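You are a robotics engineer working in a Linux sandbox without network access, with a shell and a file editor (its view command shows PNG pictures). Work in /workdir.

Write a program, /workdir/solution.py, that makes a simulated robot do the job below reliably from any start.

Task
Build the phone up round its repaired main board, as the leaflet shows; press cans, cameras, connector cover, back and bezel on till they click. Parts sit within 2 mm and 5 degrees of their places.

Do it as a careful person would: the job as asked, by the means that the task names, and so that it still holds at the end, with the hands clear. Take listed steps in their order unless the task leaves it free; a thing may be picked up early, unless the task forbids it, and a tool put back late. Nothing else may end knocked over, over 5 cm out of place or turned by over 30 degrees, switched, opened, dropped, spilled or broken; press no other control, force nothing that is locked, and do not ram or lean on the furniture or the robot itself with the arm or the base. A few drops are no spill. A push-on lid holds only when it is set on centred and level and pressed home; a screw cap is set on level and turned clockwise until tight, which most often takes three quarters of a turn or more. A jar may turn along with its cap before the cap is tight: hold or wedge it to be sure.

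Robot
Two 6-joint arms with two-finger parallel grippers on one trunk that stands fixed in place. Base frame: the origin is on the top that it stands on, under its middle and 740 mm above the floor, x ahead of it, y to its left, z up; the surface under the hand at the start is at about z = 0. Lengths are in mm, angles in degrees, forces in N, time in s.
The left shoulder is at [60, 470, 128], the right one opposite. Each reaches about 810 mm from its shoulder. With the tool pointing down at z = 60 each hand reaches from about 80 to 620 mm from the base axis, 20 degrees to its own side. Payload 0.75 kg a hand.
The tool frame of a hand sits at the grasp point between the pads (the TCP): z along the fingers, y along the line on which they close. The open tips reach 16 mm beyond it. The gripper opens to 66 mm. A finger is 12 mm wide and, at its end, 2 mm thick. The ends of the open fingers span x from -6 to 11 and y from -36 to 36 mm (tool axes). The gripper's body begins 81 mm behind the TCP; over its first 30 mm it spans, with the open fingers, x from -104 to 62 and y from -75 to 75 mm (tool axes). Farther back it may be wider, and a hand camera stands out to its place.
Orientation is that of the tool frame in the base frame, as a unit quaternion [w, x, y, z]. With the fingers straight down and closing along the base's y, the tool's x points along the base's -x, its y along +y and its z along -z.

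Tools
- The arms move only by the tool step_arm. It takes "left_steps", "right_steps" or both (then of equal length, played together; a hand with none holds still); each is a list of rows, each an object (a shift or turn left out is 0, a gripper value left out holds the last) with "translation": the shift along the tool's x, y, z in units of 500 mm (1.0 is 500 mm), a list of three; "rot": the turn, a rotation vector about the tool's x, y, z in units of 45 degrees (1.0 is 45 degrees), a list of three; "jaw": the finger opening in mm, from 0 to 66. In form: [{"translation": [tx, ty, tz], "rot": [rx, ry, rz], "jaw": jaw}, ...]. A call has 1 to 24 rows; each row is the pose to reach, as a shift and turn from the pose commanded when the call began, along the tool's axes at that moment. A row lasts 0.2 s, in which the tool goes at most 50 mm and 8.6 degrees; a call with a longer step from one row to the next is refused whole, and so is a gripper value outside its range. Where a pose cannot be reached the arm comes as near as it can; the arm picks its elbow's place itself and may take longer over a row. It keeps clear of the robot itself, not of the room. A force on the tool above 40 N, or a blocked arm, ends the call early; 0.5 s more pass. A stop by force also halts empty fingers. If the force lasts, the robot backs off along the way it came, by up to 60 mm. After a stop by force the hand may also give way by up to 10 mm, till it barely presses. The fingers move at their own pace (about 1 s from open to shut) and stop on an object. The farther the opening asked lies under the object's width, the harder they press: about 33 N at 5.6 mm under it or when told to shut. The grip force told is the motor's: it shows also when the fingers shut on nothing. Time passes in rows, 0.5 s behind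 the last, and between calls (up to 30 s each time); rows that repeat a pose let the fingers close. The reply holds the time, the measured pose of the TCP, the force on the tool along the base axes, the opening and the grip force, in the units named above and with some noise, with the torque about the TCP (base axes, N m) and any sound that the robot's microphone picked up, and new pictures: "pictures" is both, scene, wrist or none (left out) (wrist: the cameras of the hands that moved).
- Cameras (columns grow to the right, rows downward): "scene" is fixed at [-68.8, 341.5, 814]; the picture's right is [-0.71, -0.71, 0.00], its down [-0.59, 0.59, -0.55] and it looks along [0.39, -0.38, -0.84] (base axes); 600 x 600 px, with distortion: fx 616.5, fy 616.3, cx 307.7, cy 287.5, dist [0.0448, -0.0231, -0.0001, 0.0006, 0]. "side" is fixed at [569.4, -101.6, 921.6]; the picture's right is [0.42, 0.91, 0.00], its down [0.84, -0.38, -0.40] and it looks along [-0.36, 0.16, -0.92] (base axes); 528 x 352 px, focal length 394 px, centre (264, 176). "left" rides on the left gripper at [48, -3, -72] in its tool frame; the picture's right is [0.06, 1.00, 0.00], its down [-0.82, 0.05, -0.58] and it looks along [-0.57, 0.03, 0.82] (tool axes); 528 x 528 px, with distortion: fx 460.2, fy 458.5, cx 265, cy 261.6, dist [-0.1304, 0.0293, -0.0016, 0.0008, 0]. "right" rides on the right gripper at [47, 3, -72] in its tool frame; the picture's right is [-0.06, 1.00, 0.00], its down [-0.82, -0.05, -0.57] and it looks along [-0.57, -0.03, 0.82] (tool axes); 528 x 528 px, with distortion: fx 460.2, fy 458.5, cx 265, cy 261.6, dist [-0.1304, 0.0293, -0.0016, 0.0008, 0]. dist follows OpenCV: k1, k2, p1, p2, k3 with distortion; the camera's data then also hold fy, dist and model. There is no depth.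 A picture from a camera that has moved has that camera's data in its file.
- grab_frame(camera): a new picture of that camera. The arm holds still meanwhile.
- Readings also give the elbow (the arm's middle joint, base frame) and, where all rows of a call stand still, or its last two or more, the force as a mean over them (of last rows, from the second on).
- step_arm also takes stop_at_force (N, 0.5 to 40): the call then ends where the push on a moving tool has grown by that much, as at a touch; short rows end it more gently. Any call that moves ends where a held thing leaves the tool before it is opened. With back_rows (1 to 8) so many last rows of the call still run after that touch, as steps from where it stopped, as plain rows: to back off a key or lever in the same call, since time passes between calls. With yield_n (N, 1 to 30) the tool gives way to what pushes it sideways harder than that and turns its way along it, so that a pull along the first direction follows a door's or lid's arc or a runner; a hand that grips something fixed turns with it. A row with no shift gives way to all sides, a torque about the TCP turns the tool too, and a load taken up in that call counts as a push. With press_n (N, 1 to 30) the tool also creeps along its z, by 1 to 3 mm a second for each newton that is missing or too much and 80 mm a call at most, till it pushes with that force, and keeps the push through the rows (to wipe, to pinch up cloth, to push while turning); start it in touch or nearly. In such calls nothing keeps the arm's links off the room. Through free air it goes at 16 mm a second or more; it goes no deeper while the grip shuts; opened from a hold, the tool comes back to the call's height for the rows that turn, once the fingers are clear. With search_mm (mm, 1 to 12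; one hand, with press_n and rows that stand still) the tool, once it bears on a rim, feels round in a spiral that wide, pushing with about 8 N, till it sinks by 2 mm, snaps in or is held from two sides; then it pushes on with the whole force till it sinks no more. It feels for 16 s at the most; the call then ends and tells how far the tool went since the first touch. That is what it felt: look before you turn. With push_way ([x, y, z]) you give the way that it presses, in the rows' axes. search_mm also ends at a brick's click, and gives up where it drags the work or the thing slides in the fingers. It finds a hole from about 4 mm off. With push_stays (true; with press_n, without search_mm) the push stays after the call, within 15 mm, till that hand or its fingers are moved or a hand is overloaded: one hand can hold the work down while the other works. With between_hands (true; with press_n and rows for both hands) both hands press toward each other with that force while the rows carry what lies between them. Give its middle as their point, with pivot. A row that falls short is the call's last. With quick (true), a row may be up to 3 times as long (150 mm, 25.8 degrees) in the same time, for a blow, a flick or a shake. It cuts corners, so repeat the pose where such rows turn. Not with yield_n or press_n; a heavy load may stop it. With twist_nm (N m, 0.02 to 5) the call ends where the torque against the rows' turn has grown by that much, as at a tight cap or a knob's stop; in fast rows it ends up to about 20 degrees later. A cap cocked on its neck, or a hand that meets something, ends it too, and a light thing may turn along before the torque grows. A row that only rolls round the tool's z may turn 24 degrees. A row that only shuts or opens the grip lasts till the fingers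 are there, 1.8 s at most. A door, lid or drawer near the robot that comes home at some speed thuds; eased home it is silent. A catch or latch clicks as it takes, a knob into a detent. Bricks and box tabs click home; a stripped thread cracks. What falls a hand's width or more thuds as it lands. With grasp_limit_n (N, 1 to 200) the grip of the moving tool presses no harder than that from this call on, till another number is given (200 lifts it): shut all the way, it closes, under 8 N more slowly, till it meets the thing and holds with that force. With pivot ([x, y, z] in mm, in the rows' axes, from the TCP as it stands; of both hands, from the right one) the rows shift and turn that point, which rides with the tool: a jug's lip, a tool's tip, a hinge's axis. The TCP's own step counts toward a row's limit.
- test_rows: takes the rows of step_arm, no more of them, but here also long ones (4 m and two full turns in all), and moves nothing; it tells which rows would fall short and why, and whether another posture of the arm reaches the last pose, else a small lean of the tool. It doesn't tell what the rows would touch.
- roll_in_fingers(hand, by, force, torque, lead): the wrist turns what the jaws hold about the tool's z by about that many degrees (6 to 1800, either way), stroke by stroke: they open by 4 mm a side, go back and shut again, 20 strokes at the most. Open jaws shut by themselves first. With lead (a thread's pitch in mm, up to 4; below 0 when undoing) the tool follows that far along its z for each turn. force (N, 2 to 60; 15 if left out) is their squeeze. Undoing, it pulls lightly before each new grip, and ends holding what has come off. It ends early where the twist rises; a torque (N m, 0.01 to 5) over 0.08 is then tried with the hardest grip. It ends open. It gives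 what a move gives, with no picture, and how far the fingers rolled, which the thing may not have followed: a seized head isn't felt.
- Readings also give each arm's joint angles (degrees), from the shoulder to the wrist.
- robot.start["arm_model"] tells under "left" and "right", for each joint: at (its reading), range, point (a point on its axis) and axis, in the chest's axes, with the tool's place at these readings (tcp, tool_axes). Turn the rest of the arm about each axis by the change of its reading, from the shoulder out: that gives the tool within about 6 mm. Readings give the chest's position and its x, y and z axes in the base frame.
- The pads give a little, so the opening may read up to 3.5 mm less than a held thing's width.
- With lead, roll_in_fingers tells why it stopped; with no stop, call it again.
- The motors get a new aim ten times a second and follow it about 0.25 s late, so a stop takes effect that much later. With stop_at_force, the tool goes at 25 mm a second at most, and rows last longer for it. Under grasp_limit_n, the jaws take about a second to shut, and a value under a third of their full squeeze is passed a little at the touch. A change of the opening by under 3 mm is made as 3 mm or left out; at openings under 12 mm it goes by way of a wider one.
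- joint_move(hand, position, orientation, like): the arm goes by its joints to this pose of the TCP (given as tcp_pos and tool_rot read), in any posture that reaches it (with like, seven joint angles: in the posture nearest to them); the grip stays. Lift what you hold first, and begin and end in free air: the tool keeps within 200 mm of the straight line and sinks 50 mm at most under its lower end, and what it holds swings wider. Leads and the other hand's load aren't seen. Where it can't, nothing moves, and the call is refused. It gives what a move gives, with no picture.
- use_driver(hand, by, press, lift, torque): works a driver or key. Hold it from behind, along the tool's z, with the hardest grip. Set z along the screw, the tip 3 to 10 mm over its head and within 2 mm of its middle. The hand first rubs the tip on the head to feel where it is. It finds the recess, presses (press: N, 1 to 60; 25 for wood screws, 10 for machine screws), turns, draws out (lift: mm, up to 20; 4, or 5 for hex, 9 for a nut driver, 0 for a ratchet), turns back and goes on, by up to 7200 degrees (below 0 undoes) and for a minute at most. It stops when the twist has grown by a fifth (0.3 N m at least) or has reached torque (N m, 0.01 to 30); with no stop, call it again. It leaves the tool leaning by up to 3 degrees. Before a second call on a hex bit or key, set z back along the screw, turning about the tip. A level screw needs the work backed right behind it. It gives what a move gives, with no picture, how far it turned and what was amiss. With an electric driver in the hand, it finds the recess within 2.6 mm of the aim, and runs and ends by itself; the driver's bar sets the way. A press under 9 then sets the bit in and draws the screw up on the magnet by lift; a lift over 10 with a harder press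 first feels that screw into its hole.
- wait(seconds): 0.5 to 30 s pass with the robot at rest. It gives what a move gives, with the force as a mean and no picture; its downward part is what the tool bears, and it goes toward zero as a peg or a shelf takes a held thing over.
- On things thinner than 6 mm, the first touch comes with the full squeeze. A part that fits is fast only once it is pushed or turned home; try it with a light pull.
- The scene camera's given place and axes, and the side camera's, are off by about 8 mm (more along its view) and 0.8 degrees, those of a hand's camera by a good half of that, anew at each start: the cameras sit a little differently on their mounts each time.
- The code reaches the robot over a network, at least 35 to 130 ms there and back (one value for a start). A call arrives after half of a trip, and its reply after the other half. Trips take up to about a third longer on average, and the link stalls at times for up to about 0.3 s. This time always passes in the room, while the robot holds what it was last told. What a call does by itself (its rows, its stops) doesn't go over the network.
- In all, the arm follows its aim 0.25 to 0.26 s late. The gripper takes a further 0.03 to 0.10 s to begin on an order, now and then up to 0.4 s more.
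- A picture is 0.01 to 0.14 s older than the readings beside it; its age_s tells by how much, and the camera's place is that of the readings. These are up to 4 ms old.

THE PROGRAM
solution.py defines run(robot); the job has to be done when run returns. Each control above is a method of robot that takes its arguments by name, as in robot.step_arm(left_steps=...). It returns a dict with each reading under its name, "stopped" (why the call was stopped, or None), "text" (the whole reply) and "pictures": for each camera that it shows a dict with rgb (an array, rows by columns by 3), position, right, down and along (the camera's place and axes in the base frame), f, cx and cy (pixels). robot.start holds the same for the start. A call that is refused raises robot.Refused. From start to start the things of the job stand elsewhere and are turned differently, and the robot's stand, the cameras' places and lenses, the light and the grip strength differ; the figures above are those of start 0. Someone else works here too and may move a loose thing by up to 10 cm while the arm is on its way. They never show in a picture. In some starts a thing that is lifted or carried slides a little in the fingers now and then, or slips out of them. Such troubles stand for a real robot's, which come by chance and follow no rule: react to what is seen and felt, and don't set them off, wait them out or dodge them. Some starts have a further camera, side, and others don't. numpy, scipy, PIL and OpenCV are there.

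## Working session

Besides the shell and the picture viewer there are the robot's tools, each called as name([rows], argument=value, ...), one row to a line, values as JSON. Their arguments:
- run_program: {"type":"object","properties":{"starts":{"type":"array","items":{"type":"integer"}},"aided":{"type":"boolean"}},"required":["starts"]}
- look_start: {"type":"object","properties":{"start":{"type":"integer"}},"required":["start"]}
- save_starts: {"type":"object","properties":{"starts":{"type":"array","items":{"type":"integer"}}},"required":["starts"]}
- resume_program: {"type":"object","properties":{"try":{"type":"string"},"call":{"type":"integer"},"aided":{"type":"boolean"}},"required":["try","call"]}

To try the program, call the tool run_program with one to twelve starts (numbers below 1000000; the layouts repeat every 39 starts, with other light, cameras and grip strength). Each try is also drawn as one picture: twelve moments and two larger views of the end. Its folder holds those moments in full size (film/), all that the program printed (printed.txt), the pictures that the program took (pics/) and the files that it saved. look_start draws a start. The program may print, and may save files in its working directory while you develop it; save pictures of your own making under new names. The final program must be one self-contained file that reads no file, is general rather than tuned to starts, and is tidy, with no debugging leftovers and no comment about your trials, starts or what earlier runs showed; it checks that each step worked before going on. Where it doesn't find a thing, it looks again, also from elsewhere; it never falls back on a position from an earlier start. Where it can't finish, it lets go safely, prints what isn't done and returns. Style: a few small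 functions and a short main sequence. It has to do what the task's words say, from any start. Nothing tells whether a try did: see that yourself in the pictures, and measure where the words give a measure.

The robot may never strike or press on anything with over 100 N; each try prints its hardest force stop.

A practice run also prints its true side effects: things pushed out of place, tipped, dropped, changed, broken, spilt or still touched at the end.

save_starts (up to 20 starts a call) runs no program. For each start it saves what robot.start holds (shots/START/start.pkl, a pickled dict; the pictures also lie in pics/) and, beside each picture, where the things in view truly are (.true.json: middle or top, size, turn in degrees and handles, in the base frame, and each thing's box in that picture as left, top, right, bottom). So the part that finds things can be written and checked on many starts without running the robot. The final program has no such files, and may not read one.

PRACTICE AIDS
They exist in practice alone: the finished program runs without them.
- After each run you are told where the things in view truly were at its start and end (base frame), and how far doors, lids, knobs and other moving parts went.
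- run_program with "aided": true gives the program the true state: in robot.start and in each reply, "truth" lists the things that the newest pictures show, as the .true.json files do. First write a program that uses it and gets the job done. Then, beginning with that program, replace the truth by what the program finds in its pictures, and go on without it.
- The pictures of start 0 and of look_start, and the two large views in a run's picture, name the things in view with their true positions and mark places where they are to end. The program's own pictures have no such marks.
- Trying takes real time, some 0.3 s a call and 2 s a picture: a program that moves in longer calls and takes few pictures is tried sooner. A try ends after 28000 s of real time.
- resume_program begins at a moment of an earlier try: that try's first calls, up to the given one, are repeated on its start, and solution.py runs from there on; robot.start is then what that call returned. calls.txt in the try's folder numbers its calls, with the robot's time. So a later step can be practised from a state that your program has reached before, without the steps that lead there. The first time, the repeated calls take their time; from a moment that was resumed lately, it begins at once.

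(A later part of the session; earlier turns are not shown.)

```bash
cd /workdir && cat src/00_head.py src/10_geom.py src/50_arm.py
```

```text
"""Builds the phone up part by part, with the hand cameras guiding every pick and every placing."""
import re
from contextlib import contextmanager, suppress
from dataclasses import dataclass
from itertools import product

import cv2
import numpy as np
from numpy.linalg import inv, norm, solve
from scipy import fft
from scipy.linalg import block_diag
from scipy.optimize import linprog
from scipy.spatial.transform import Rotation


class Trouble(Exception):
    """A step did not work."""


class Hopeless(Exception):
    """Trying again will not help."""


# ---------------------------------------------------------------- geometry (mm, degrees)


def turn(axis, degrees):
    return cv2.Rodrigues(np.radians(degrees) * np.eye(3)["xyz".index(axis)])[0]


def pose(xyz=(0, 0, 0), rot=np.eye(3)):
    T = np.eye(4)
    T[:3, :3], T[:3, 3] = rot, xyz
    return T


def flat(x=0, y=0, z=0, yaw=0):
    return pose((x, y, z), turn("z", yaw))


def twist(v):
    """The pose of a shift and a rotation vector."""
    return pose(v[:3], cv2.Rodrigues(np.radians(v[3:]))[0])


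def untwist(T):
    return np.r_[T[:3, 3], Rotation.from_matrix(T[:3, :3]).as_rotvec(degrees=True)]


def adjoint(T):
    """Turns a small twist of frame T into the same twist in T's parent."""
    A = block_diag(T[:3, :3], T[:3, :3])
    A[:3, 3:] = np.radians(np.cross(T[:3, 3], T[:3, :3].T).T)
    return A


def carry(T, points):
    return np.asarray(points) @ T[:3, :3].T + T[:3, 3]


def unit(v):
    return v / (norm(v, axis=-1, keepdims=True) + 1e-9)


def yaw_of(T):
    return np.degrees(np.arctan2(T[1, 0], T[0, 0]))


def tilt_of(T):
    return np.degrees(np.arccos(min(T[2, 2], 1)))


def level(T):
    """This pose, laid flat on the table."""
    return flat(*T[:2, 3], 0, yaw_of(T))


class World:
    """A tree of frames, with a Kalman filter over the errors of all their poses."""

    def __init__(self):
        self.parent, self.nominal, self.error, self.slot = {}, {}, {}, {}
        self.cov = np.zeros((0, 0))

    def put(self, name, parent, T, spread):
        if name not in self.slot:
            self.slot[name] = slice(len(self.cov), len(self.cov) + 6)
            self.cov = np.pad(self.cov, (0, 6))
        self.parent[name], self.nominal[name], self.error[name] = parent, T, np.eye(4)
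        self.cov[self.slot[name]] = self.cov[:, self.slot[name]] = 0
        self.loosen(name, spread)

    def move(self, name, parent, spread):
        """Hang a frame on another parent, where it is now."""
        change = np.eye(len(self.cov))
        change[self.slot[name]] = self.lever(name, parent)
        self.cov = change @ self.cov @ change.T
        self.nominal[name], self.error[name], self.parent[name] = self.at(name, parent), np.eye(4), parent
        self.loosen(name, spread)

    def loosen(self, name, spread):
        self.cov[self.slot[name], self.slot[name]] += np.diag(np.square(spread))

    def chain(self, name):
        """Each frame from the root down to this one, with its pose in the base frame."""
        if name is None:
            return [(None, np.eye(4))]
        above = self.chain(self.parent[name])
        return above + [(name, above[-1][1] @ self.nominal[name] @ self.error[name])]

    def at(self, name, within=None):
        return inv(self.chain(within)[-1][1]) @ self.chain(name)[-1][1]

    def lever(self, name, within):
        """How the errors of all frames twist one frame as seen from another."""
        H, back = np.zeros((6, len(self.cov))), inv(self.at(name))
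        for end, sign in (name, 1), (within, -1):
            for frame, T in self.chain(end)[1:]:
                H[:, self.slot[frame]] += sign * adjoint(back @ T)
        return H

    def doubt(self, name, within):
        H = self.lever(name, within)
        return H @ self.cov @ H.T + 1e-6 * np.eye(6)

    def correct(self, name, within, fit):
        """Take in where a picture showed one frame within another."""
        total = np.zeros(len(self.cov))
        for _ in range(3):
            H, miss = self.lever(name, within), untwist(inv(fit.pose) @ self.at(name, within))
            gain = self.cov @ H.T @ inv(np.eye(6) + fit.information @ H @ self.cov @ H.T)
            step = gain @ (fit.pull - fit.information @ (miss - H @ total)) - total
            total += step
            for frame, slot in self.slot.items():
                self.error[frame] = self.error[frame] @ twist(step[slot])
        self.cov -= gain @ fit.information @ H @ self.cov
        self.cov = (self.cov + self.cov.T) / 2


# A finger's outline near its tip, from the middle of the tip's edge: far side, tip, near side.
FINGER = np.array([[(-5.9, .2, -2.4), (-24.5, 5.4, -53)], [(3.4, 0, 0), (-3.4, -.1, 0)],
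                   [(9.6, 12.25, -23.85), (5.3, 2.5, -1.9)]])
FINGER_HULL = np.array([(-5.6, -.6, .6), (5.5, -.6, .6), (5.5, 2.2, .6), (-30, 6, -64), (15.5, 23, -48),
                        (-30, 70, -64), (15.5, 70, -48)])
TIPS = pose((3, 0, 17.3))
FINE, IDLE = [0, 2, 4], [1, 3, 5]
PARKED = backward("left", pose((250, 380, 217), DOWN))


class Arm:
    """Moves the fingertips to true poses, by a model of the arm that the pictures keep correcting."""

    def __init__(self, robot, world, side):
        self.robot, self.world, self.side = robot, world, side
        self.shoulder = links(side, np.zeros(6))[0][:2, 3]
        self.joints = [f"{side} joint {k}" for k in range(6)]
        self.tool, self.tips, self.camera = f"{side} tool", f"{side} tips", f"{side} camera"
        world.put(side, None, np.eye(4), (2, 2, 2, .3, .3, .3))
        for joint, parent, offset in zip(self.joints, [side] + self.joints, OFFSETS):
            world.put(joint, parent, np.eye(4), (1, 1, 1, *offset))
        self.q, self.clicks = None, 0
        self.held = 0  # the opening at which the fingers last took a part
        self.take(robot.start)
        self.aim, self.ordered, self.jaw = self.q, self.order(self.q), self.opening
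        mount = inv(forward(side, self.q)) @ View(robot.start["pictures"][side]).given
        world.put(self.camera, self.tool, mount, (3.3, 3.3, 6, .4, .4, .4))
        world.put(self.tips, self.tool, TIPS, (1, .3, 1.5, .1, .2, .1))

    def note(self, tool):
        """Note a reading of the tool's pose."""
        q = backward(self.side, tool)
        moved, self.q = np.zeros(6) if self.q is None else np.abs(q - self.q), q
        for joint, link, offset, way in zip(self.joints, links(self.side, q), OFFSETS, moved):
            self.world.nominal[joint] = link
            self.world.loosen(joint, np.r_[0, 0, 0, np.greater(offset, .2) * .008 * way ** .5])
        self.world.put(self.tool, self.joints[-1], np.eye(4), (.1, .1, .1, .05, .05, .05))

    def take(self, reply):
        turned = Rotation.from_quat(reply[self.side + "_tool_rot"], scalar_first=True).as_matrix()
        self.note(pose(reply[self.side + "_tcp_pos"], turned))
        self.reply, self.opening = reply, reply[self.side + "_opening"]
        for sound in re.findall("snap|click|pop", " ".join(re.findall("heard.*", reply.get("text", "")))):
            self.clicks += -1 if sound == "pop" else 1

    def picture(self):
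        self.play([self.aim], pictures="wrist")
        return View(self.reply["pictures"][self.side])

    def see(self):
        """A picture from this hand, with the fingers blanked out."""
        view = self.picture()
        for hull in self.both(FINGER_HULL):
            uv = view.pixels(carry(self.world.at(self.tips, self.camera), hull))
            cv2.fillConvexPoly(view.clear, cv2.convexHull(uv.astype(np.int32)), 0)
        return view

    def both(self, points, opening=None):
        """Points of one finger, for both fingers."""
        moved = points + (0, (self.opening if opening is None else opening) / 2, 0)
        return np.array([moved, moved * (1, -1, 1)])

    def see_fingers(self, share):
        """Learn where the fingers are before the camera, if this share of their outline stands out from the ground."""
        view, T = self.picture(), self.world.at(self.tips, self.camera)
        one, other = carry(T, self.both(FINGER))
        start, end = np.r_[one, other[:, ::-1]].transpose(1, 0, 2)
        points = np.linspace(start, end, 14).reshape(-1, 3)
        aside = view.aside(points, np.tile(end - start, (14, 1)))
        fit = Edges(view, T, points, aside, np.full(points.shape, 40.)).fit(T, self.world.doubt(self.tips, self.camera))
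        if fit.share > share:
            self.world.correct(self.tips, self.camera, fit)
        return fit.share > share

    def reached(self, q):
        """Where the tips truly are at these joint readings."""
        T = self.world.at(self.side)
        for joint, link in zip(self.joints, links(self.side, q)):
            T = T @ link @ self.world.error[joint]
        return T @ self.world.at(self.tips, self.joints[-1])

    def angles(self, goal):
        """The joint readings at which the tips truly have this pose, or None if it is out of reach."""
        q = plain = backward(self.side, goal @ inv(TIPS))
        for _ in range(4):
            q = q + plain - backward(self.side, self.reached(q) @ inv(TIPS))
        good = (q > LOWEST).all() and (q < HIGHEST).all() and norm((self.reached(q) - goal)[:3, 3]) < .3
        return q if good else None

    def order(self, aim):
        """The pose to command for the joints to rest at these angles."""
        return forward(self.side, aim - sag(aim))

    def arrive(self, aim, reply):
        self.take(reply)
        self.aim = self.q if reply["stopped"] else aim
        self.ordered = self.order(self.aim)
        if reply["stopped"]:
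            raise Trouble(reply["stopped"].split(";")[0])

    def swing(self, aim):
        """Go to these joint angles through free air; this also fixes the pose from which later rows count."""
        T = self.order(aim)
        self.arrive(aim, self.robot.joint_move(
            hand=self.side, position=list(T[:3, 3]), like=list(np.insert(aim, 2, 0)),
            orientation=list(Rotation.from_matrix(T[:3, :3]).as_quat(scalar_first=True))))

    def play(self, stations, pace=20, **options):
        """Aim the joints at each set of angles in turn, in rows of at most pace mm."""
        path, jaw = [], float(min(self.jaw, WIDE))
        for start, end in zip([self.aim] + stations, stations):
            way = gap(forward(self.side, start), forward(self.side, end))
            path += list(np.linspace(start, end, int(max(norm(way[:3]) / pace, norm(way[3:]) / 7)) + 2)[1:])
        for aims in (path[k:k + 24] for k in range(0, len(path), 24)):
            steps = [untwist(inv(self.ordered) @ self.order(q)) for q in aims]
            rows = [{"translation": list(v[:3] / 500), "rot": list(v[3:] / 45), "jaw": jaw} for v in steps]
            self.arrive(aims[-1], self.robot.step_arm(**{self.side + "_steps": rows}, **options))

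    def must_reach(self, goal):
        q = self.angles(goal)
        if q is None:
            raise Trouble(f"the {self.side} hand cannot reach there")
        return q

    def lead(self, way, gain=6):
        """How far beyond its goal each joint is aimed, to get there against its friction."""
        return np.clip(gain * way, -.9 * band(self.q), .9 * band(self.q))

    def go(self, *goals, pace=10):
        """Move the tips in straight lines through these poses; they stop within a few millimetres of the last."""
        here, q, stations = self.world.at(self.tips), self.q, []
        for goal in goals:
            way = gap(here, goal)
            count = int(max(norm(way[:3]), 2 * norm(way[3:])) / 35) + 1
            for k in range(1, count + 1):
                before, q = q, self.must_reach(shifted(here, way * k / count))
                lead = self.lead((q - before) * count)
                stations += [before + lead, q + lead] if k == 1 else [q + lead]
            here = goal
        self.play(stations + [stations[-1], q], pace)

    def settle(self, goal, across=.25, height=.4, spin=.4, point=(0, 0, 0)):
        """Ease the tips, or a point they carry, to a pose close by. One commanded orientation keeps the wrist quiet."""
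        def missing():
            return carry(goal, point) - carry(self.world.at(self.tips), point)

        def near(slack):
            return norm(missing()[:2]) < across * slack and abs(missing()[2]) < height * slack

        for _ in range(6):
            if norm(missing()) < 3 and abs(gap(self.world.at(self.tips), goal)[5]) < spin:
                break
            self.go(goal, pace=5)
        rest, lever, even = self.aim, self.lever(), np.eye(6)[:, FINE]
        turns = lever[3:] @ (np.eye(6) - sag_slope(self.q))
        even[IDLE] = -solve(turns[:, IDLE], turns[:, FINE])
        for k in range(20):
            blocked = (np.abs(rest - self.q) > band(self.q) + .45)[FINE].any()
            if blocked or near(1 + max(k - 8, 0) / 6):
                break
            miss = missing()
            miss[2] -= np.clip(miss[2], -height / 2, height / 2)
            need = np.zeros(6)
            need[FINE] = solve(lever[:3, FINE], miss)
            rest = self.slack(rest + even @ (.6 * need[FINE]))
            self.play([self.slack(rest + even @ self.lead(need, 3)[FINE])] * 2)
        self.aim = (rest + self.q) / 2 if blocked else rest

    def slack(self, aim):
        """This aim, with the shoulder's kept within its friction, as it would break loose with a jerk."""
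        return np.r_[aim[0], np.clip(aim[1], *self.q[1] + np.array([-.6, .8]) * band(self.q)[1]), aim[2:]]

    def push(self, q, force):
        """Bend the joints so that the tips, which touch something at these readings, push on it with this force."""
        bend = np.degrees(force @ np.degrees(self.lever()[:3]) / 1000 / STIFFNESS)
        self.play([q + bend + self.lead(bend, 1)] * 2, 3)

    def rub(self, way):
        """Creep this way with the tips, bearing lightly on what lies under them."""
        q, start = self.q, self.world.at(self.tips)
        joints = np.eye(6)[:, FINE] @ inv(self.lever()[:3, FINE])
        moved, along, length = np.zeros(6), unit(way), norm(way)
        for ahead in np.arange(0, length + 8, 1.3):
            aside = moved[:2] - along * (moved[:2] @ along)
            self.push(q + joints @ np.r_[ahead * along - aside, moved[2]], np.array([0, 0, -5]))
            moved = gap(start, self.world.at(self.tips))
            if moved[:2] @ along > length:
                break

    def roll(self, yaw):
        """Turn the tips about the vertical by the last joint alone."""
        need = np.eye(6)[5] * yaw / self.lever()[5, 5]
        self.play([np.r_[self.aim[:5], (self.q + need + self.lead(need))[5]]] * 2)

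    def withdraw(self):
        """Rise clear of the work, whatever came before."""
        here = self.world.at(self.tips)
        inward = unit(self.shoulder - here[:2, 3])
        clear = flat(*inward * 15, max(80 - here[2, 3], 0)) @ here
        self.play([self.q + backward(self.side, goal @ inv(TIPS)) - backward(self.side, here @ inv(TIPS))
                   for goal in (flat(z=min(20, (clear - here)[2, 3])) @ here, clear)], 8)
        self.swing(self.aim)

    def park(self):
        if self.aim is not PARKED:
            self.withdraw()
            self.swing(PARKED)

    def lever(self):
        """How a degree of each joint moves the tips."""
        here = self.reached(self.q)
        return np.stack([gap(here, self.reached(self.q + e / 100)) * 100 for e in np.eye(6)], 1)

    def grip(self, jaw, rows=3, **options):
        self.jaw = jaw
        self.play([self.aim] * rows, **options)


def sag_slope(q):
    return np.stack([sag(q + e) - sag(q) for e in np.eye(6)], 1)


def gap(here, there):
    """The shift and the turn from one pose to another, in the base's axes."""
    return np.r_[(there - here)[:3, 3], untwist(there @ inv(here))[3:]]


def shifted(here, way):
    """The pose that lies this gap away."""
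    return pose(here[:3, 3] + way[:3], twist(way)[:3, :3] @ here[:3, :3])
```

```bash
cd /workdir && cat src/70_parts.py
```

```text
# ---------------------------------------------------------------- choosing a grip


@dataclass
class Part:
    name: str
    host: str
    seat: tuple  # where its underside belongs on the host
    across: bool = False  # the fingers close along its x, else along its y
    clicks: bool = False
    slides: bool = False  # it goes in from the side
    leeway: float = 1.4  # its shift from the seat and the height of a corner above it, added up
    askew: float = 3.5  # how far it may be turned there
    hold: tuple = (0, 0)
    depth: float = 4  # how far below its top the fingers reach
    squeeze: float = 10
    sure: float = SURE  # more, if something else on the bench looks much like it

    @property
    def side(self):
        return "left" if self.name in RESTS["left"][1] else "right"

    @property
    def body(self):
        return BODIES[self.name]

    @property
    def thin(self):
        return self.body.tops.max() < 1.2

    @property
    def yaw(self):
        """How the hand is usually turned on it."""
        return 90 if self.across else 90 + 90 * SIGN[self.side]

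    @property
    def home(self):
        return self.host, pose(self.seat)

    @property
    def rest(self):
        return self.side + " mat", flat(*RESTS[self.side][1][self.name][:2], REST_TOP)


@dataclass
class Clip(Part):
    """A part that is pressed on, which also centres it."""
    clicks: bool = True
    leeway: float = 3.5


PARTS = [
    Part("main board", "frame", (0, 41.3, 25.1)),
    Clip("large can", "main board", (1, 5, 1.5)),
    Clip("small can", "main board", (20, -4, 1.5)),
    Clip("large camera", "main board", (-19, 8.9, 1.6)),
    Clip("small camera", "main board", (-19, -8.1, 1.6)),
    Clip("connector cover", "main board", (1, -13.5, 1.5), across=True),
    Part("coin motor", "frame", (-17, -42.1, 25.1), across=True, depth=3.2),
    Part("earpiece", "frame", (0, 66.8, 25.1), across=True, hold=(0, -1), sure=.7),
    Part("charging board", "frame", (12.1, -61, 25.1)),
    Part("loudspeaker", "frame", (-17.4, -61, 25.1)),
    Part("battery", "frame", (0, -6.4, 25.1), depth=6, squeeze=25),
    Part("coil plate", "frame", (0, -6.4, 28.9), depth=7.5, askew=5),
    Part("SIM carrier", "frame", (19.3, -42.2, 25.1), slides=True, hold=(14.3, 0), depth=5, sure=.7),
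    Clip("back", "frame", (0, 0, 31.2), across=True, depth=7.5, askew=.8, sure=.68),
    Clip("bezel", "back", (-19, 41.8, 1), across=True)]
FINGER_SKIN = np.array([(x, y, -h) for h in (0, .7, 1.5, 3, 5, 8, 13, 20, 30)
                        for x in np.linspace(-5.3 - .37 * h, 5.2 + .2 * h, 12)
                        for y in np.linspace(.1 * h - .2, 1.9 + .445 * h, 4)])
PALM = np.array([(x, y, -98) for x in (-107, 60) for y in (-75, 75)])


def above(T, height):
    return flat(z=height) @ T


def grip_on(body, hold, depth, yaw, lean):
    """The tips' pose on a body, with the middle of what they touch at the hold."""
    rot = facing(yaw, -lean)
    downhill = rot[:, 0] * (-1 if rot[2, 0] > 0 else 1)
    touch = min(10, depth / (1e-6 - downhill[2]))
    return pose((*(hold - downhill[:2] * (5 - touch / 2)), body.tops[1] - depth - 5 * downhill[2]), rot)


def width_in(body, grip):
    """How wide the body is where the fingers close on it."""
    points = carry(inv(grip), body.points)
    return np.ptp(points[np.abs(points[:, 0]) < 6.5, 1])


def headroom(bench, arm, part, tips, openings):
    """How far this pose of the tips must be raised for the hand to clear all but the part."""
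    skin = np.vstack([PALM, *(finger for opening in openings for finger in arm.both(FINGER_SKIN, opening))])
    return bench.sunk(carry(tips, skin), part.name).max()


def reaches(arm, elbow, *goals):
    """Whether the tips can go to these poses and rise from them, with the elbow bent by so much and the wrist free."""
    postures = (arm.angles(above(T, height)) for T in goals for height in (0, 30))
    return all(q is not None and q[2] > elbow and abs(q[5]) < HIGHEST[5] - 8 for q in postures)


def try_grip(bench, arm, part, goal, hold, yaw, least):
    """The most upright grip of this kind that takes the part to a goal, and the depth it lacks for want of room."""
    here, there = bench.world.at(part.name), bench.world.at(goal[0]) @ goal[1]
    for lean in range(least, 45, 4):
        grip = grip_on(part.body, hold, part.depth, yaw, lean)
        width = width_in(part.body, grip)
        if width < WIDE - 4 and reaches(arm, 50 - lean / 2, here @ grip, there @ grip):
            lack = max(headroom(bench, arm, part, here @ grip, (width, width + 3, min(width + 6, WIDE))), 0)
            return above(grip, lack), lack
    return None, np.inf


def holds(part, turns):
    """Ways to take a part: the hand's turn from the usual one, how far off the middle, and the point held."""
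    return [(turned, aside, aside * (part.body.half - 1) * turn("z", part.yaw + turned)[:2, 0])
            for turned, aside in product(turns, (0, -.4, .4, -.75, .75))]


def choose_grip(bench, part):
    """An arm, a grip and where to take the part: its seat if that can be done, else its rest."""
    grip, lack = try_grip(bench, bench.arms[part.side], part, part.home, part.hold, part.yaw, 20 * part.slides)
    if lack < .3:
        return bench.arms[part.side], grip, part.home
    choices, goals = [], [part.rest] if part.slides else [part.home, part.rest]
    for arm, goal, (turned, aside, hold) in product(bench.arms.values(), goals, holds(part, (0, 180, 90, 270))):
        grip, lack = try_grip(bench, arm, part, goal, hold, part.yaw + turned, 0)
        depth, kind = part.depth - lack, (part.name, turned % 180, *hold.round())
        if depth > .5:
            fall = headroom(bench, arm, part, bench.world.at(goal[0]) @ goal[1] @ grip, [width_in(part.body, grip) + 2])
            cost = max(fall - depth, -3) / 3 + (180 - tilt_of(grip)) / 40 + 2 * (goal[0] != part.host) + turned / 900
            merit = min(depth, 3) - 2 * aside ** 2 - cost - bench.tried.count(kind) / 2
            choices.append((merit, (kind, arm, grip, goal)))
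    if not choices:
        raise Trouble(f"the {part.name} cannot be gripped where it lies")
    kind, *choice = best_of(choices)
    bench.tried.append(kind)
    return choice


def purchase(bench, part, T):
    """How well the fingers could get hold of a part at this pose: mostly, how far down its sides they would reach."""
    merits = []
    for turned, aside, hold in holds(part, (0, 90)):
        grip = grip_on(part.body, hold, part.depth, part.yaw + turned, 0)
        if (width := width_in(part.body, grip)) < WIDE - 4:
            lack = headroom(bench, bench.arm, part, T @ grip, (width, min(width + 6, WIDE)))
            merits.append(min(part.depth - lack, 4) - 2 * aside ** 2)
    return max(merits)


def way_out(bench, part):
    """The straight way along which a plate slides, with nothing to stop it, to where it is best gripped."""
    here = bench.world.at(part.name)
    ways = [(purchase(bench, part, here) + .5, None)]
    for yaw in range(0, 360, 30):
        T, step, merits = here, 4 * turn("z", yaw_of(here) + yaw)[:2, 0], []
        for count in range(30):
            if bench.sunk(carry(flat(*step) @ T, part.body.foot), part.name).max() > 1 + tilt_of(T) / 14:
                break
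            T = resting(bench, part.name, flat(*step) @ T)
            merits.append(purchase(bench, part, T) + min(T[2, 3] - here[2, 3], 0) / 3 - tilt_of(T) / 10)
            if count > 1:  # it may stop a step short or go a step too far
                ways.append((min(merits[-3:]) - count / 30, count * step))
    return best_of(ways)


# ---------------------------------------------------------------- picking, placing and pressing

CRUISE = 44
WALL, NOSE = 31.75, -12.6  # the frame's side with the SIM slot, and the carrier's inner end
# The way of the SIM carrier into its slot: how far out from its seat, and how far above it.
SLOT_WAY = (28, 1), (26.5, .8), (25.3, .7), (23.8, .6), (22.2, .2), (20.4, .1), (18.4, .1), (16.4, .1)


def travel(arm, goal):
    """Up, across and down to a pose; the hand turns the way that its wrist allows."""
    up, over = (above(T, max(CRUISE - T[2, 3], 0)) for T in (arm.world.at(arm.tips), goal))
    halfway = pose((up + over)[:3, 3] / 2, arm.reached((arm.q + arm.must_reach(over)) / 2)[:3, :3])
    arm.go(up, halfway, over, goal, pace=20)


def rise(arm, height):
    arm.go(above(arm.world.at(arm.tips), height), pace=8)


def pick(bench, part, grip):
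    world, arm, name = bench.world, bench.arm, part.name
    width = width_in(part.body, grip)

    def goal(height=0):
        return world.at(name) @ above(grip, height)
    arm.jaw = spread = width + (10 if headroom(bench, arm, part, goal(), (width + 8, width + 10)) < 0 else 6)
    travel(arm, goal(30))
    bench.check(name, (1.5, 1.5, 0, 0, 0, 2.5))
    arm.go(goal(11))
    bench.check(name, (.4, .4, 0, 0, 0, 1))
    arm.settle(goal(part.depth + 1), .7, 1, 1)
    for _ in range(3):
        arm.settle(goal(), .6, .4, 1)
        bench.check(name, (.3, .3, 0, 0, 0, .7))
        arm.settle(goal(), .4, .25, 1)
        if pinch(bench, part, grip):
            arm.held = arm.opening
            return world.move(name, arm.tips, (.1, .1, .1, .5, .5, .3))
        arm.grip(spread)
    raise Trouble(f"the {name} was not gripped")


def pinch(bench, part, grip):
    """Shut the fingers on a part, which centres it between them. Tells whether they hold it as meant."""
    world, arm, name = bench.world, bench.arm, part.name
    before, closing = world.at(arm.tips, name), np.abs(grip[:2, 1])
    arm.grip(0, 6, grasp_limit_n=part.squeeze)
    jolt, miss = (gap(T, world.at(arm.tips, name))[:3] for T in (before, grip))
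    good = abs(miss[2]) < 1.2 and norm(miss[:2]) < 1.5 and abs(arm.opening - width_in(part.body, grip)) < 2.2
    world.loosen(name, (*(closing + .15 + np.abs(jolt[:2])), .05, .3, .3, 1.5))
    if good:
        world.correct(name, arm.tips, Fit(inv(grip), 1, None, np.diag([*100 * closing, 0, 0, 0, 4]), np.zeros(6)))
    bench.look(*bench.under(name))
    return good


def place(bench, part, host, seat):
    """Let the part go just above its seat, as low as the fingers have room for."""
    world, arm, name = bench.world, bench.arm, part.name
    ground, openings = bench.under(host), arm.opening + np.array([.3, 3.3])

    def goal(height):
        seated = world.at(host) @ seat @ world.at(arm.tips, name)
        return above(seated, max(headroom(bench, arm, part, seated, openings) + .5, 1.2) + height)

    def look():
        return bench.look(*ground, name, steady="frame")  # in the part's shadow, a rib's two edges look alike
    travel(arm, goal(16))
    for below in ground[1:]:
        world.loosen(below, STIRRED)
    if not look().keys() & ground and host == part.host:
        raise Trouble(f"the {host} is not where it should be")
    arm.go(goal(7))
    for height, across, within in (1, .6, 1), (0, .25, .4), (0, .25, .4):
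        look()
        arm.settle(goal(height), across, within)
    let_go(bench, part, host, seat)


def tipped(bench, part):
    """The poses in which a part that belongs in a pocket may lie with a side up on its rim."""
    if part.clicks or bench.world.parent[part.name] != part.host:
        return []
    seat = bench.world.at(part.host) @ pose(part.seat)
    return [resting(bench, part.name, seat @ flat(*way)) for way in product((-1.5, 0, 1.5), repeat=2)]


def let_go(bench, part, host, seat):
    arm = bench.arm
    arm.grip(arm.opening + 3.3)
    bench.world.put(part.name, host, seat, np.zeros(6))
    rise(arm, 25)
    arm.grip(WIDE)
    bench.check(part.name, (1, 1, .7, 1.5, 1.5, 2.5), tipped(bench, part))


def square(bench, part):
    """Turn a plate on its seat without lifting it, as the fingers catch only the top of its edges there."""
    arm = bench.use(bench.arms[part.side])
    grip, _ = try_grip(bench, arm, part, part.home, part.hold, part.yaw, 0)
    if grip is None:
        raise Trouble(f"the {part.name} is out of reach")
    pick(bench, part, grip)
    for _ in range(2):
        arm.roll(-offset(bench.world, part)[5])
    let_go(bench, part, *part.home)


def poke(arm, point, yaw):
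    """The pose of the tips on this point: flat on it, unless the arm would be at full stretch."""
    out = point[:2] - arm.shoulder
    heading = np.degrees(np.arctan2(out[1], out[0]))
    if yaw is not None:
        heading += (yaw - heading + 90) % 180 - 90
    for lean in range(0, 41, 2):
        rot = facing(heading, -lean)
        touch = pose(point - min(1 + .75 * lean, 4) * rot[:, 0], rot)
        if reaches(arm, 42 - 10 * (lean > 2), touch):
            break
    return touch


@contextmanager
def tips_on(bench, part, spread, jaw=0, yaw=None):
    """Bring the tips down on the part's middle; afterwards rise, note a click, and see where the part lies."""
    world, name = bench.world, part.name
    arm = bench.use(bench.nearest(world.at(name)[:3, 3]))

    def touch(height):
        return above(poke(arm, carry(world.at(name), (0, 0, part.body.crown)), yaw), height)
    arm.jaw, heard = WIDE, arm.clicks
    travel(arm, touch(22))
    bench.check(name, STIRRED)
    arm.go(touch(12))
    bench.look(*bench.under(name))
    arm.grip(jaw, 6)
    arm.settle(touch(3), .7, 1, 2)
    arm.settle(touch(.7), .4, .4, 2)
    try:
        yield arm
        arm.push(arm.q, np.zeros(3))
        arm.go(touch(25), pace=8)
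    finally:
        if arm.clicks > heard and part.clicks:
            bench.fast.add(name)
            world.put(name, *part.home, STIRRED)
    arm.grip(WIDE)
    bench.check(name, spread, tipped(bench, part))


def press(bench, part):
    """Push on the part, harder and harder, till it clicks."""
    with tips_on(bench, part, (.7, .7, .5, 1.5, 1.5, 1.5)) as arm:
        q, heard = arm.q, arm.clicks
        for force in range(4, 33, 4):
            arm.push(q, np.array([0, 0, -force]))
            if arm.clicks > heard or arm.reply[arm.side + "_force"][2] > 33:
                break


def spin(bench, part):
    """Turn a part that lies askew on its seat, with a fingertip on each of its ends."""
    world, name = bench.world, part.name
    jaw = 2 * part.body.half[0 if part.across else 1] - 8
    with tips_on(bench, part, (1, 1, .7, 1.5, 1.5, 5), jaw, yaw_of(world.at(part.host)) + part.yaw) as arm:
        yaw = offset(world, part)[5]
        back = -np.clip(yaw, -8, 8)
        arm.push(arm.q, np.array([0, 0, -7]))
        arm.roll(back)
        world.put(name, part.host, flat(*part.seat, yaw + .7 * back), np.zeros(6))


def drag(bench, part):
    """Slide a part to its seat, and downhill, with the fingertips on it; the seat stops it."""
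    world, name = bench.world, part.name
    with tips_on(bench, part, (2.5, 2.5, 1, 2, 2, 2.5)) as arm:
        downhill = np.clip(50 * world.at(name)[:2, 2], -1.5, 1.5)
        way = gap(world.at(name), world.at(part.host) @ pose(part.seat))[:2] + downhill
        arm.rub(way + 2 * unit(way))
        world.put(name, part.host, flat(*part.seat, offset(world, part)[5]), np.zeros(6))


def shove(bench, part):
    """Slide a plate that lies too low for the fingers a stretch toward a place where its edges stand free."""
    world, name = bench.world, part.name
    way, parent = way_out(bench, part), world.parent[name]
    if way is None:
        return fetch(bench, part)
    with tips_on(bench, part, (3, 3, 1.5, 4, 4, 5)) as arm:
        start = world.at(arm.tips)
        arm.rub(unit(way) * min(norm(way), 30))
        T = resting(bench, name, flat(*gap(start, world.at(arm.tips))[:2]) @ world.at(name))
        world.put(name, parent, inv(world.at(parent)) @ T, np.zeros(6))


def slide_in(bench, part):
    """Feed the SIM carrier into its slot, till it stays there by itself."""
    world, arm, name = bench.world, bench.arm, part.name
    dipped = twist(np.array([0, 0, 0, -1.2, -5, 0]))  # only its inner end may touch, or it would tip the frame

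    def goal(out, up):
        return (world.at("frame") @ flat(out, 0, up) @ pose(part.seat) @ flat(NOSE) @ dipped @ flat(-NOSE)
                @ world.at(arm.tips, name))
    travel(arm, goal(35, 20))
    world.loosen("frame", STIRRED)
    bench.look("jig", "frame", name)
    arm.go(goal(31, 4))
    bench.look("jig", "frame", name)
    try:
        for out, up in SLOT_WAY:
            arm.settle(goal(out, up), .4, .3, .8 if out > 26 else 9, carry(world.at(name, arm.tips), (NOSE, 0, 0)))
            world.loosen(name, (.05, .05, .1, .1, .5, .1))
            world.loosen("frame", np.multiply((.1, .1, .05, .05, .05, .1), out < 25))
            if len(bench.look("jig", "frame", name).keys() - {"jig"}) < 2 or offset(world, part)[0] > out + 2.5:
                raise Trouble("it does not go into its slot")
    except Trouble:
        if offset(world, part)[0] > 19:  # farther in, it can be let go and pushed on
            arm.go(shifted(world.at(arm.tips), np.r_[14 * world.at("frame")[:3, 0], 0, 0, 0]), pace=4)
            raise
    arm.grip(arm.opening + 7.5)
    world.move(name, "frame", np.zeros(6))
    arm.go(shifted(world.at(arm.tips), np.r_[12 * world.at("frame")[:3, 0], 0, 0, 0]))
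    bench.check(name, (1, .3, 1.5, 1.5, 7, 1))


def push_in(bench, part):
    """Push the SIM carrier home by shutting the fingers astride the frame's side; they move truer than the arm."""
    world, arm, name = bench.world, bench.use(bench.arms[part.side]), part.name
    line = pose((WALL, part.seat[1], 25.7), turn("y", 8))  # the outer tip's way: it rises, as the carrier's end must
    start = offset(world, part)[0]

    def astride(height):
        return above(world.at("frame") @ line @ pose((max(start, 14) + 3 - WIDE / 2, 0, 0), facing(90)), height)

    def middle():
        return (inv(line) @ world.at(arm.tips, "frame"))[0, 3]

    def check():
        bench.check("frame" if hidden(world, part) else name, (.6, .3, .4, .5, 1.5, .7))
    arm.jaw = WIDE
    travel(arm, astride(20))
    check()
    arm.go(astride(8))
    for height in 4, 0, 0:
        bench.look("jig", "frame")
        arm.settle(astride(height), .4, .3, 1)
    for out in (out for out in (13, 6, .3) if out < max(start, 1)):
        arm.grip(2 * (out - middle()), 5)
        world.put(name, "frame", flat(out) @ pose(part.seat), (1.8, .2, 0, 0, 0, .2))  # it may run on by itself
        check()
    if middle() + arm.opening / 2 < 1.3:
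        bench.fast.add(name)
    arm.grip(WIDE)
    rise(arm, 20)
```

```bash
cd /workdir && cat src/80_main.py src/60_bench.py src/65_find.py
```

```text
# ---------------------------------------------------------------- the job


def offset(world, part):
    """How far the part is from its seat."""
    return untwist(inv(pose(part.seat)) @ world.at(part.name, part.host))


def seated(world, part):
    """Whether the part lies in its place, or so that a push will take it there."""
    off = offset(world, part)
    if part.slides:
        return (np.abs(off) < (20, 2, 2, 10, 10, 10)).all()
    shift, proud = norm(off[:2]), off[2] + np.abs(twist(off)[2, :2]) @ (part.body.half - 1)
    return shift < 1.6 and shift + max(proud, 0) < part.leeway and abs(off[5]) < part.askew


def flush(world, part):
    """Whether the part is a thin plate that lies flat on the phone, near its seat."""
    off = offset(world, part)
    return part.thin and off[2] > -.8 and (np.abs(off) < (15, 15, 4, 6, 6, 12)).all()


def perched(world, part):
    """Whether the part has come down on the rim of its pocket."""
    return not part.clicks and (np.abs(offset(world, part)) < (3.5, 3.5, 5, 32, 32, 8)).all()


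def hidden(world, part):
    """Whether the carrier is so far in its slot that its card no longer shows."""
    return part.slides and seated(world, part) and offset(world, part)[0] < 10


def done(bench, part):
    return part.name in bench.fast if part.clicks or part.slides else seated(bench.world, part)


def fetch(bench, part):
    """Pick the part up and bring it to its seat, or first to its rest for a better grip."""
    arm, grip, (host, seat) = choose_grip(bench, part)
    ground = bench.under(part.name)
    bench.use(arm)
    pick(bench, part, grip)
    rise(arm, 28)
    bench.look(*ground)
    if part.slides and host == part.host:
        slide_in(bench, part)
    else:
        place(bench, part, host, seat)


def next_step(bench, part, taken):
    """The first step that suits the part's place, unless it has just failed three times running."""
    world = bench.world
    if part.slides:
        return push_in if seated(world, part) else fetch
    off = np.abs(offset(world, part))
    near = part.clicks and (off < (2.5, 2.5, 4, 8, 8, 30)).all()
    steps = {press: seated(world, part), square: near and flush(world, part),
             drag: flush(world, part) or perched(world, part), spin: near and off[5] > part.askew,
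             shove: part.thin and not flush(world, part) and purchase(bench, part, world.at(part.name)) < 1.5}
    return next((step for step, suits in steps.items() if suits and taken[-3:] != [step] * 3), fetch)


def free_hand(bench, part):
    """Get clear of the work, and lay the part down if the hand still has it."""
    world, arm, name = bench.world, bench.arm, part.name
    taken, last = world.parent[name] == arm.tips, world.at(name)
    if not taken and arm.opening > 3:
        arm.grip(arm.opening + 4)
    arm.withdraw()
    if taken and arm.opening < arm.held - 4:
        world.put(name, None, last, np.zeros(6))
    elif taken:
        host, seat = part.rest if arm.side == part.side else part.home
        world.loosen(name, (.5, .5, 1, 3, 3, 2))
        bench.recheck(bench.under(host)[0])
        place(bench, part, host, seat)
    arm.grip(WIDE)


def recover(bench, part):
    """Free the hand and see anew where things are."""
    free_hand(bench, part)
    bench.recheck("jig")
    bench.world.loosen("frame", (.7, .7, 0, 0, 0, .7))
    for _ in bench.vantages(bench.world.at("frame")[:3, 3] + (0, 0, 25), 190):
        if "frame" not in bench.look("jig", "frame") and part.name != "back":  # which may lie on it and hide it
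            bench.world.loosen("frame", (2, 2, 2, 1.5, 1.5, 2))
    if part.name not in bench.fast and not hidden(bench.world, part):
        bench.use(bench.arms[part.side])
        bench.recheck(part.side + " mat")
        find(bench, part)


def install(bench, part):
    taken, astray = [], False
    for _ in range(16):
        try:
            if astray:
                recover(bench, part)
            astray = False
            if not done(bench, part):
                taken.append(next_step(bench, part, taken))
                taken[-1](bench, part)
            if done(bench, part):
                return
        except (Trouble, bench.robot.Refused) as trouble:
            print(f"{part.name}: {trouble}")
            astray = True
    free_hand(bench, part)
    raise Hopeless(f"the {part.name} would not go in")


def run(robot):
    bench, todo = Bench(robot), list(PARTS)
    try:
        bench.get_to_know()
        while todo:
            install(bench, todo[0])
            todo.pop(0)
        print("The phone is built up.")
    except (Trouble, Hopeless, robot.Refused) as reason:
        print(f"Not done, as {reason}:", ", ".join(part.name for part in todo))
    with suppress(Trouble, robot.Refused):
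        bench.arm.park()


# ---------------------------------------------------------------- the bench

SEEN = .45  # the share of a thing's edges that must meet the picture
# The middle of the stretch of table that is searched for each, at the height of what shows of it.
BASES = {"jig": (300, 0, 22), "left mat": (300, 200, 10), "right mat": (300, -200, 10)}
# Spreads of a pose: along x, y and z, then about them.
ROUGH = 40, 40, .3, .05, .05, 10
LAID = .7, .7, .1, .3, .3, 1.5
STIRRED = .2, .2, 0, 0, 0, .2
NUDGED = .6, .6, 0, 0, 0, .5
SLID = .2, .2, 1.5, 2, 2, .5


def facing(yaw, pitch=0):
    """Fingers down, turned about the vertical and leaning about the line on which they close."""
    return turn("z", yaw) @ turn("y", pitch) @ DOWN


class Bench:
    """The arms and all that is known of the things before them."""

    def __init__(self, robot):
        self.robot, self.world, self.bodies = robot, World(), {}
        self.arms = {side: Arm(robot, self.world, side) for side in SIGN}
        self.arm, self.view = self.arms["left"], None  # the one at work, and its newest picture
        self.fast = set()  # the parts that have been pushed home
        self.tried = []  # the unusual grips that have been used
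        self.add("jig", JIG, None, np.eye(4), np.zeros(6))
        self.add("frame", FRAME, "jig", np.eye(4), (.4, .4, .1, .1, .1, .3))
        for side, (_, rests) in RESTS.items():
            self.add(side + " mat", MATS[side], None, np.eye(4), np.zeros(6))
            for name, rest in rests.items():
                self.add(name, BODIES[name], side + " mat", flat(*rest[:2], REST_TOP), LAID)

    def add(self, name, body, parent, T, spread):
        self.bodies[name] = body
        self.world.put(name, parent, T, spread)

    def use(self, arm):
        """Work with this arm from now on, with the other out of its way."""
        if arm is not self.arm:
            self.arm.park()
        self.arm = arm
        return arm

    def nearest(self, point):
        return min(self.arms.values(), key=lambda arm: norm(arm.shoulder - point[:2]))

    def under(self, name):
        """The things on which this one rests, from the bottom up, and itself."""
        return [other for other, _ in self.world.chain(name)[1:]]

    def sunk(self, points, but):
        """How deep each point lies in the things on the bench, apart from one."""
        depth = -points[:, 2]
        for name in self.bodies.keys() - self.upon(but):
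            body, local = self.bodies[name], carry(inv(self.world.at(name)), points)
            depth = np.maximum(depth, body.tops[body.at(local[:, :2])] - local[:, 2])
        return depth

    def upon(self, name):
        """This thing and all that it carries."""
        return [other for other in self.bodies if name in dict(self.world.chain(other))]

    def fit(self, name, T=None, doubt=None):
        """Fit a thing to the newest picture, by default from where it is thought to be."""
        camera = self.arm.camera
        scene = {other: (body, self.world.at(other, camera)) for other, body in self.bodies.items()}
        if T is None:
            T, doubt = scene[name][1], self.world.doubt(name, camera)
        scene.update({other: (self.bodies[other], T @ self.world.at(other, name)) for other in self.upon(name)})
        fits = [self.view.edges(self.bodies[name], T, scene.values(), gleam).fit(T, doubt) for gleam in GLEAMS]
        return max(fits, key=lambda fit: np.nan_to_num(fit.share))

    def refit(self, name, rough, spread):
        """Fit a thing from a rough pose in the base frame."""
        first = self.fit(name, inv(self.world.at(self.arm.camera)) @ rough, np.diag(np.square(spread)))
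        return self.fit(name, first.pose, np.diag(np.square(spread) / 16))

    def look(self, *names, steady=None):
        """Correct the poses of these things by a new picture. Tells which of them were seen, and how well."""
        self.view, seen = self.arm.see(), {}
        for name in names:
            fit = self.fit(name)
            if fit.share < .8 and name not in (*BASES, steady):
                fit = self.follow(name, fit)
            if fit.share > SEEN:
                self.world.correct(name, self.arm.camera, fit)
                seen[name] = fit.share
        return seen

    def check(self, name, spread, rivals=()):
        """Make sure that a thing lies where it is thought to, within about this spread, or else near a rival pose."""
        world, parent = self.world, self.world.parent[name]
        for below in self.under(name)[1:-1]:
            world.loosen(below, STIRRED)
        world.loosen(name, spread)
        share = self.look(*self.under(name)).get(name, 0)
        fits = [self.refit(name, T, lying(T)) for T in rivals]
        if better := [(fit.share, fit.pose) for fit in fits if fit.share > max(share + .1, .62)]:
            world.put(name, parent, world.at(self.arm.camera, parent) @ best_of(better), LAID)
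        elif not share:
            raise Trouble(f"the {name} is not where it should be")

    def follow(self, name, fit):
        """A better fit, if a held part has slid down between the fingers or a lying one has been nudged."""
        world, camera = self.world, self.arm.camera
        held = world.parent[name] == self.arm.tips
        spread = SLID if held else NUDGED
        moved = self.fit(name, world.at(name, camera), world.doubt(name, camera) + np.diag(np.square(spread)))
        if moved.share > max(fit.share + .13, SEEN + .13 * norm(moved.move[:2])) and (moved.move[2] < -.6 or not held):
            world.loosen(name, spread)
            return moved
        return fit

    def pattern(self, name):
        return plan_of([(self.bodies[other], self.world.at(other, name)) for other in self.upon(name)])

    def overlook(self):
        """Rough places of the jig and the mats, from the scene camera; an arm may hide one in either picture."""
        replies = self.robot.start, self.robot.grab_frame(camera="scene")
        views = [View(reply["pictures"]["scene"]) for reply in replies]
        for name, middle in BASES.items():
            found = best_of(find for view in views for find in view.spot(view.given, self.pattern(name), middle, 220))
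            self.world.put(name, None, level(found), ROUGH)

    def vantages(self, point, distance):
        """Turn the camera on a point, from one side after another."""
        for yaw in np.array([55, 18, 88]) * SIGN[self.arm.side]:
            for pitch in 10, 0, -10, -20, -30:
                rot = facing(yaw, pitch)
                q = self.arm.angles(pose(point - rot @ (np.array([-.33, 0, .94]) * distance - (-45, 0, 89)), rot))
                if q is not None and q[2] > 42:
                    self.arm.swing(q)
                    yield
                    break

    def recognise(self, name, middle):
        """The best fit of the jig or a mat round a point in a new picture, if there is any."""
        self.view = self.arm.see()
        finds = ranked(self.view.spot(self.world.at(self.arm.camera), self.pattern(name), middle, 120))[:3]
        fits = [(score, self.refit(name, level(found), (5, 5, 10, 3, 3, 3))) for score, found in finds]
        return best_of([(0, None), *((score + fit.share, fit) for score, fit in fits if fit.share > SEEN)])

    def survey(self, name):
        """Find the jig or a mat with the hand's camera: round its rough place, else in its stretch of table."""
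        world, camera = self.world, self.arm.camera
        for middle in carry(world.at(name), (0, 0, BASES[name][2])), np.array(BASES[name]):
            for _ in self.vantages(middle, 260):
                if fit := self.recognise(name, middle):
                    miss = untwist(inv(fit.pose) @ world.at(name, camera))
                    if miss @ solve(world.doubt(name, camera) + np.eye(6), miss) > 16:
                        world.put(name, None, level(world.at(camera) @ fit.pose), ROUGH)
                    return world.correct(name, camera, fit)
        raise Trouble(f"the {name} was not found")

    def recheck(self, name):
        """Search for the jig or a mat if it no longer shows in its place, though a fallen part may just hide it."""
        if not any(self.look(name) for _ in self.vantages(self.world.at(name)[:3, 3], 260)):
            with suppress(Trouble):
                self.survey(name)

    def gauge_fingers(self):
        """Look at the open and the half-shut fingers over one ground after another, asking a little less each time."""
        points = np.add(BASES[self.arm.side + " mat"], [(0, 0, 0), (-50, 50, 0), (-50, -50, 0)])
        for jaw, share in (WIDE, .92), (30, .85):
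            self.arm.grip(jaw)
            grounds = (point for point in points for _ in self.vantages(point, 260))
            if not any(self.arm.see_fingers(share - k / 50) for k, _ in enumerate(grounds)):
                raise Trouble("the fingers were not made out")
        self.arm.grip(WIDE)

    def get_to_know(self):
        """Find everything, and learn how each arm truly stands to it."""
        for arm in self.arms.values():
            arm.swing(PARKED)
        self.overlook()
        for side in "right", "left":
            self.use(self.arms[side])
            self.gauge_fingers()
            self.survey(side + " mat")
            self.survey("jig")
            self.check("frame", STIRRED)


# ---------------------------------------------------------------- looking for a part that has got away

SURE = .58  # the share of its edges that must meet the picture


def grain(plan):
    """How strong the edge at each cell is and which way it runs, whichever of its sides is the lighter."""
    dx, dy = (cv2.Sobel(np.sqrt(plan), -1, *axis) / 8 for axis in ((1, 0), (0, 1)))
    return np.dstack([(dx * dx - dy * dy).sum(2), (2 * dx * dy).sum(2)]) / (dx * dx + dy * dy + .07).sum(2)[..., None]


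def lookalikes(view, camera, body, middle, last):
    """Flat poses round a point at which the picture has a body's edges and colours, each with its likeness.

    Of turns that look alike, the one nearest to its last pose wins."""
    cell = np.clip(body.half.min() / 12, .55, 2)
    size = fft.next_fast_len(int((220 + 2 * norm(body.half)) / cell), True)
    grid = lattice(np.full(2, size), cell) + np.float32(middle)
    stamp = lattice(np.full(2, 2 * int(norm(body.half) / cell) + 1), cell)
    uv = view.pixels(carry(inv(camera), grid))
    plan = view.sample(uv, cell)

    def spectrum(*layers):
        return fft.rfft2(np.float32(np.dstack(layers)).transpose(2, 0, 1), (size, size))
    picture = spectrum(grain(plan) * view.shows(uv)[..., None], tints(plan), np.square(tints(plan)).sum(2))
    likeness = []
    for yaw in range(0, 360, 6):
        shape = body.at(carry(flat(yaw=-yaw), stamp)[..., :2])
        painted = cv2.GaussianBlur(np.float32(np.where(shape[..., None], body.colours[shape], TABLE)), (0, 0), .8)
        lines, colours, area = grain(painted), tints(painted), (shape[..., None] > 0) / (shape > 0).sum()
        both = picture * spectrum(lines / norm(lines, axis=2).sum(), -2 * colours * area, area).conj()
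        unlike = fft.irfft2(both[2:].sum(0), (size, size)) + (np.square(colours) * area).sum()
        likeness.append(fft.irfft2(both[:2].sum(0), (size, size)) - .5 * np.sqrt(unlike.clip(0))
                        + .05 * np.cos(np.radians(yaw - yaw_of(last))))
    likeness = np.float32(likeness)[:, :-len(stamp), :-len(stamp)]
    best, grid = likeness.max(0), grid[len(stamp) // 2:, len(stamp) // 2:]
    return [(best[i, j], flat(*grid[i, j], 6 * likeness[:, i, j].argmax()))
            for i, j in np.argwhere(best == cv2.dilate(best, np.ones((13, 13))))]


def resting(bench, name, T):
    """The pose in which a part, at this place and turn, lies on what is under it."""
    foot = BODIES[name].foot
    a, b, z = linprog((0, 0, 1), -(foot + (0, 0, 1)), -bench.sunk(carry(level(T), foot), name),
                      bounds=[(-.8, .8), (-.8, .8), (0, None)]).x
    return level(T) @ pose((0, 0, z), Rotation.align_vectors([(-a, -b, 1)], [(0, 0, 1)])[0].as_matrix())


def lying(T):
    """The spread of a fallen part's pose; a slanting one is less sure."""
    slant = min(tilt_of(T), 10)
    return 1.5 + slant / 5, 1.5 + slant / 5, .5 + slant / 5, 2 + slant / 2, 2 + slant / 2, 5


def sightings(bench, name, middle, last):
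    """Poses, best first, at which the newest picture may show a part lying round a point."""
    body, camera, scored = BODIES[name], bench.world.at(bench.arm.camera), []
    finds = [find for height in (8, 28) for find in lookalikes(bench.view, camera, body, (*middle[:2], height), last)]
    for likeness, T in ranked(finds)[:8]:
        ray = (T - camera)[:3, 3]
        for _ in range(3):
            T = flat(*ray * (resting(bench, name, T)[2, 3] + body.tops[1] - T[2, 3]) / ray[2]) @ T
        T = resting(bench, name, T)
        fit = bench.refit(name, T, lying(T))
        if fit.share > SURE:
            scored.append((fit.share + likeness, camera @ fit.pose))
    return [T for _, T in ranked(scored)]


def confirm(bench, part, T):
    """Whether closer looks from two sides bear out that a part lies at this pose; if so, it is noted there."""
    world, name, votes = bench.world, part.name, 0
    ground = min(("frame", "left mat", "right mat"), key=lambda other: norm((world.at(other) - T)[:2, 3]))
    world.put(name, ground, inv(world.at(ground)) @ T, lying(T))
    for _ in bench.vantages(T[:3, 3], 135 + part.body.half.max()):
        votes += 1 if bench.look(*bench.under(name)).get(name, 0) > part.sure else -1
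        if abs(votes) == 2:
            break
    rest = resting(bench, name, world.at(name))
    if tilt_of(rest) < 1 and norm(gap(world.at(name), rest)[2:5] / (1.5, 4, 4)) < 1:
        world.put(name, ground, inv(world.at(ground)) @ rest, LAID)
    return votes > 0


def find(bench, part):
    """Look for a part where it was last known, then round there, then all over the bench."""
    world, last = bench.world, bench.world.at(part.name)
    bench.use(bench.nearest(last[:3, 3]))
    if world.parent[part.name] and confirm(bench, part, last):
        return
    for T in last, *(world.at(base) for base in sorted(BASES, key=lambda base: norm(world.at(base) - last))):
        bench.use(bench.nearest(T[:3, 3]))
        for _ in bench.vantages((*T[:2, 3], 8), 210):
            bench.look(*BASES)
            if any(confirm(bench, part, seen) for seen in sightings(bench, part.name, T[:3, 3], last)[:2]):
                return
    raise Hopeless(f"the {part.name} was not found")
```

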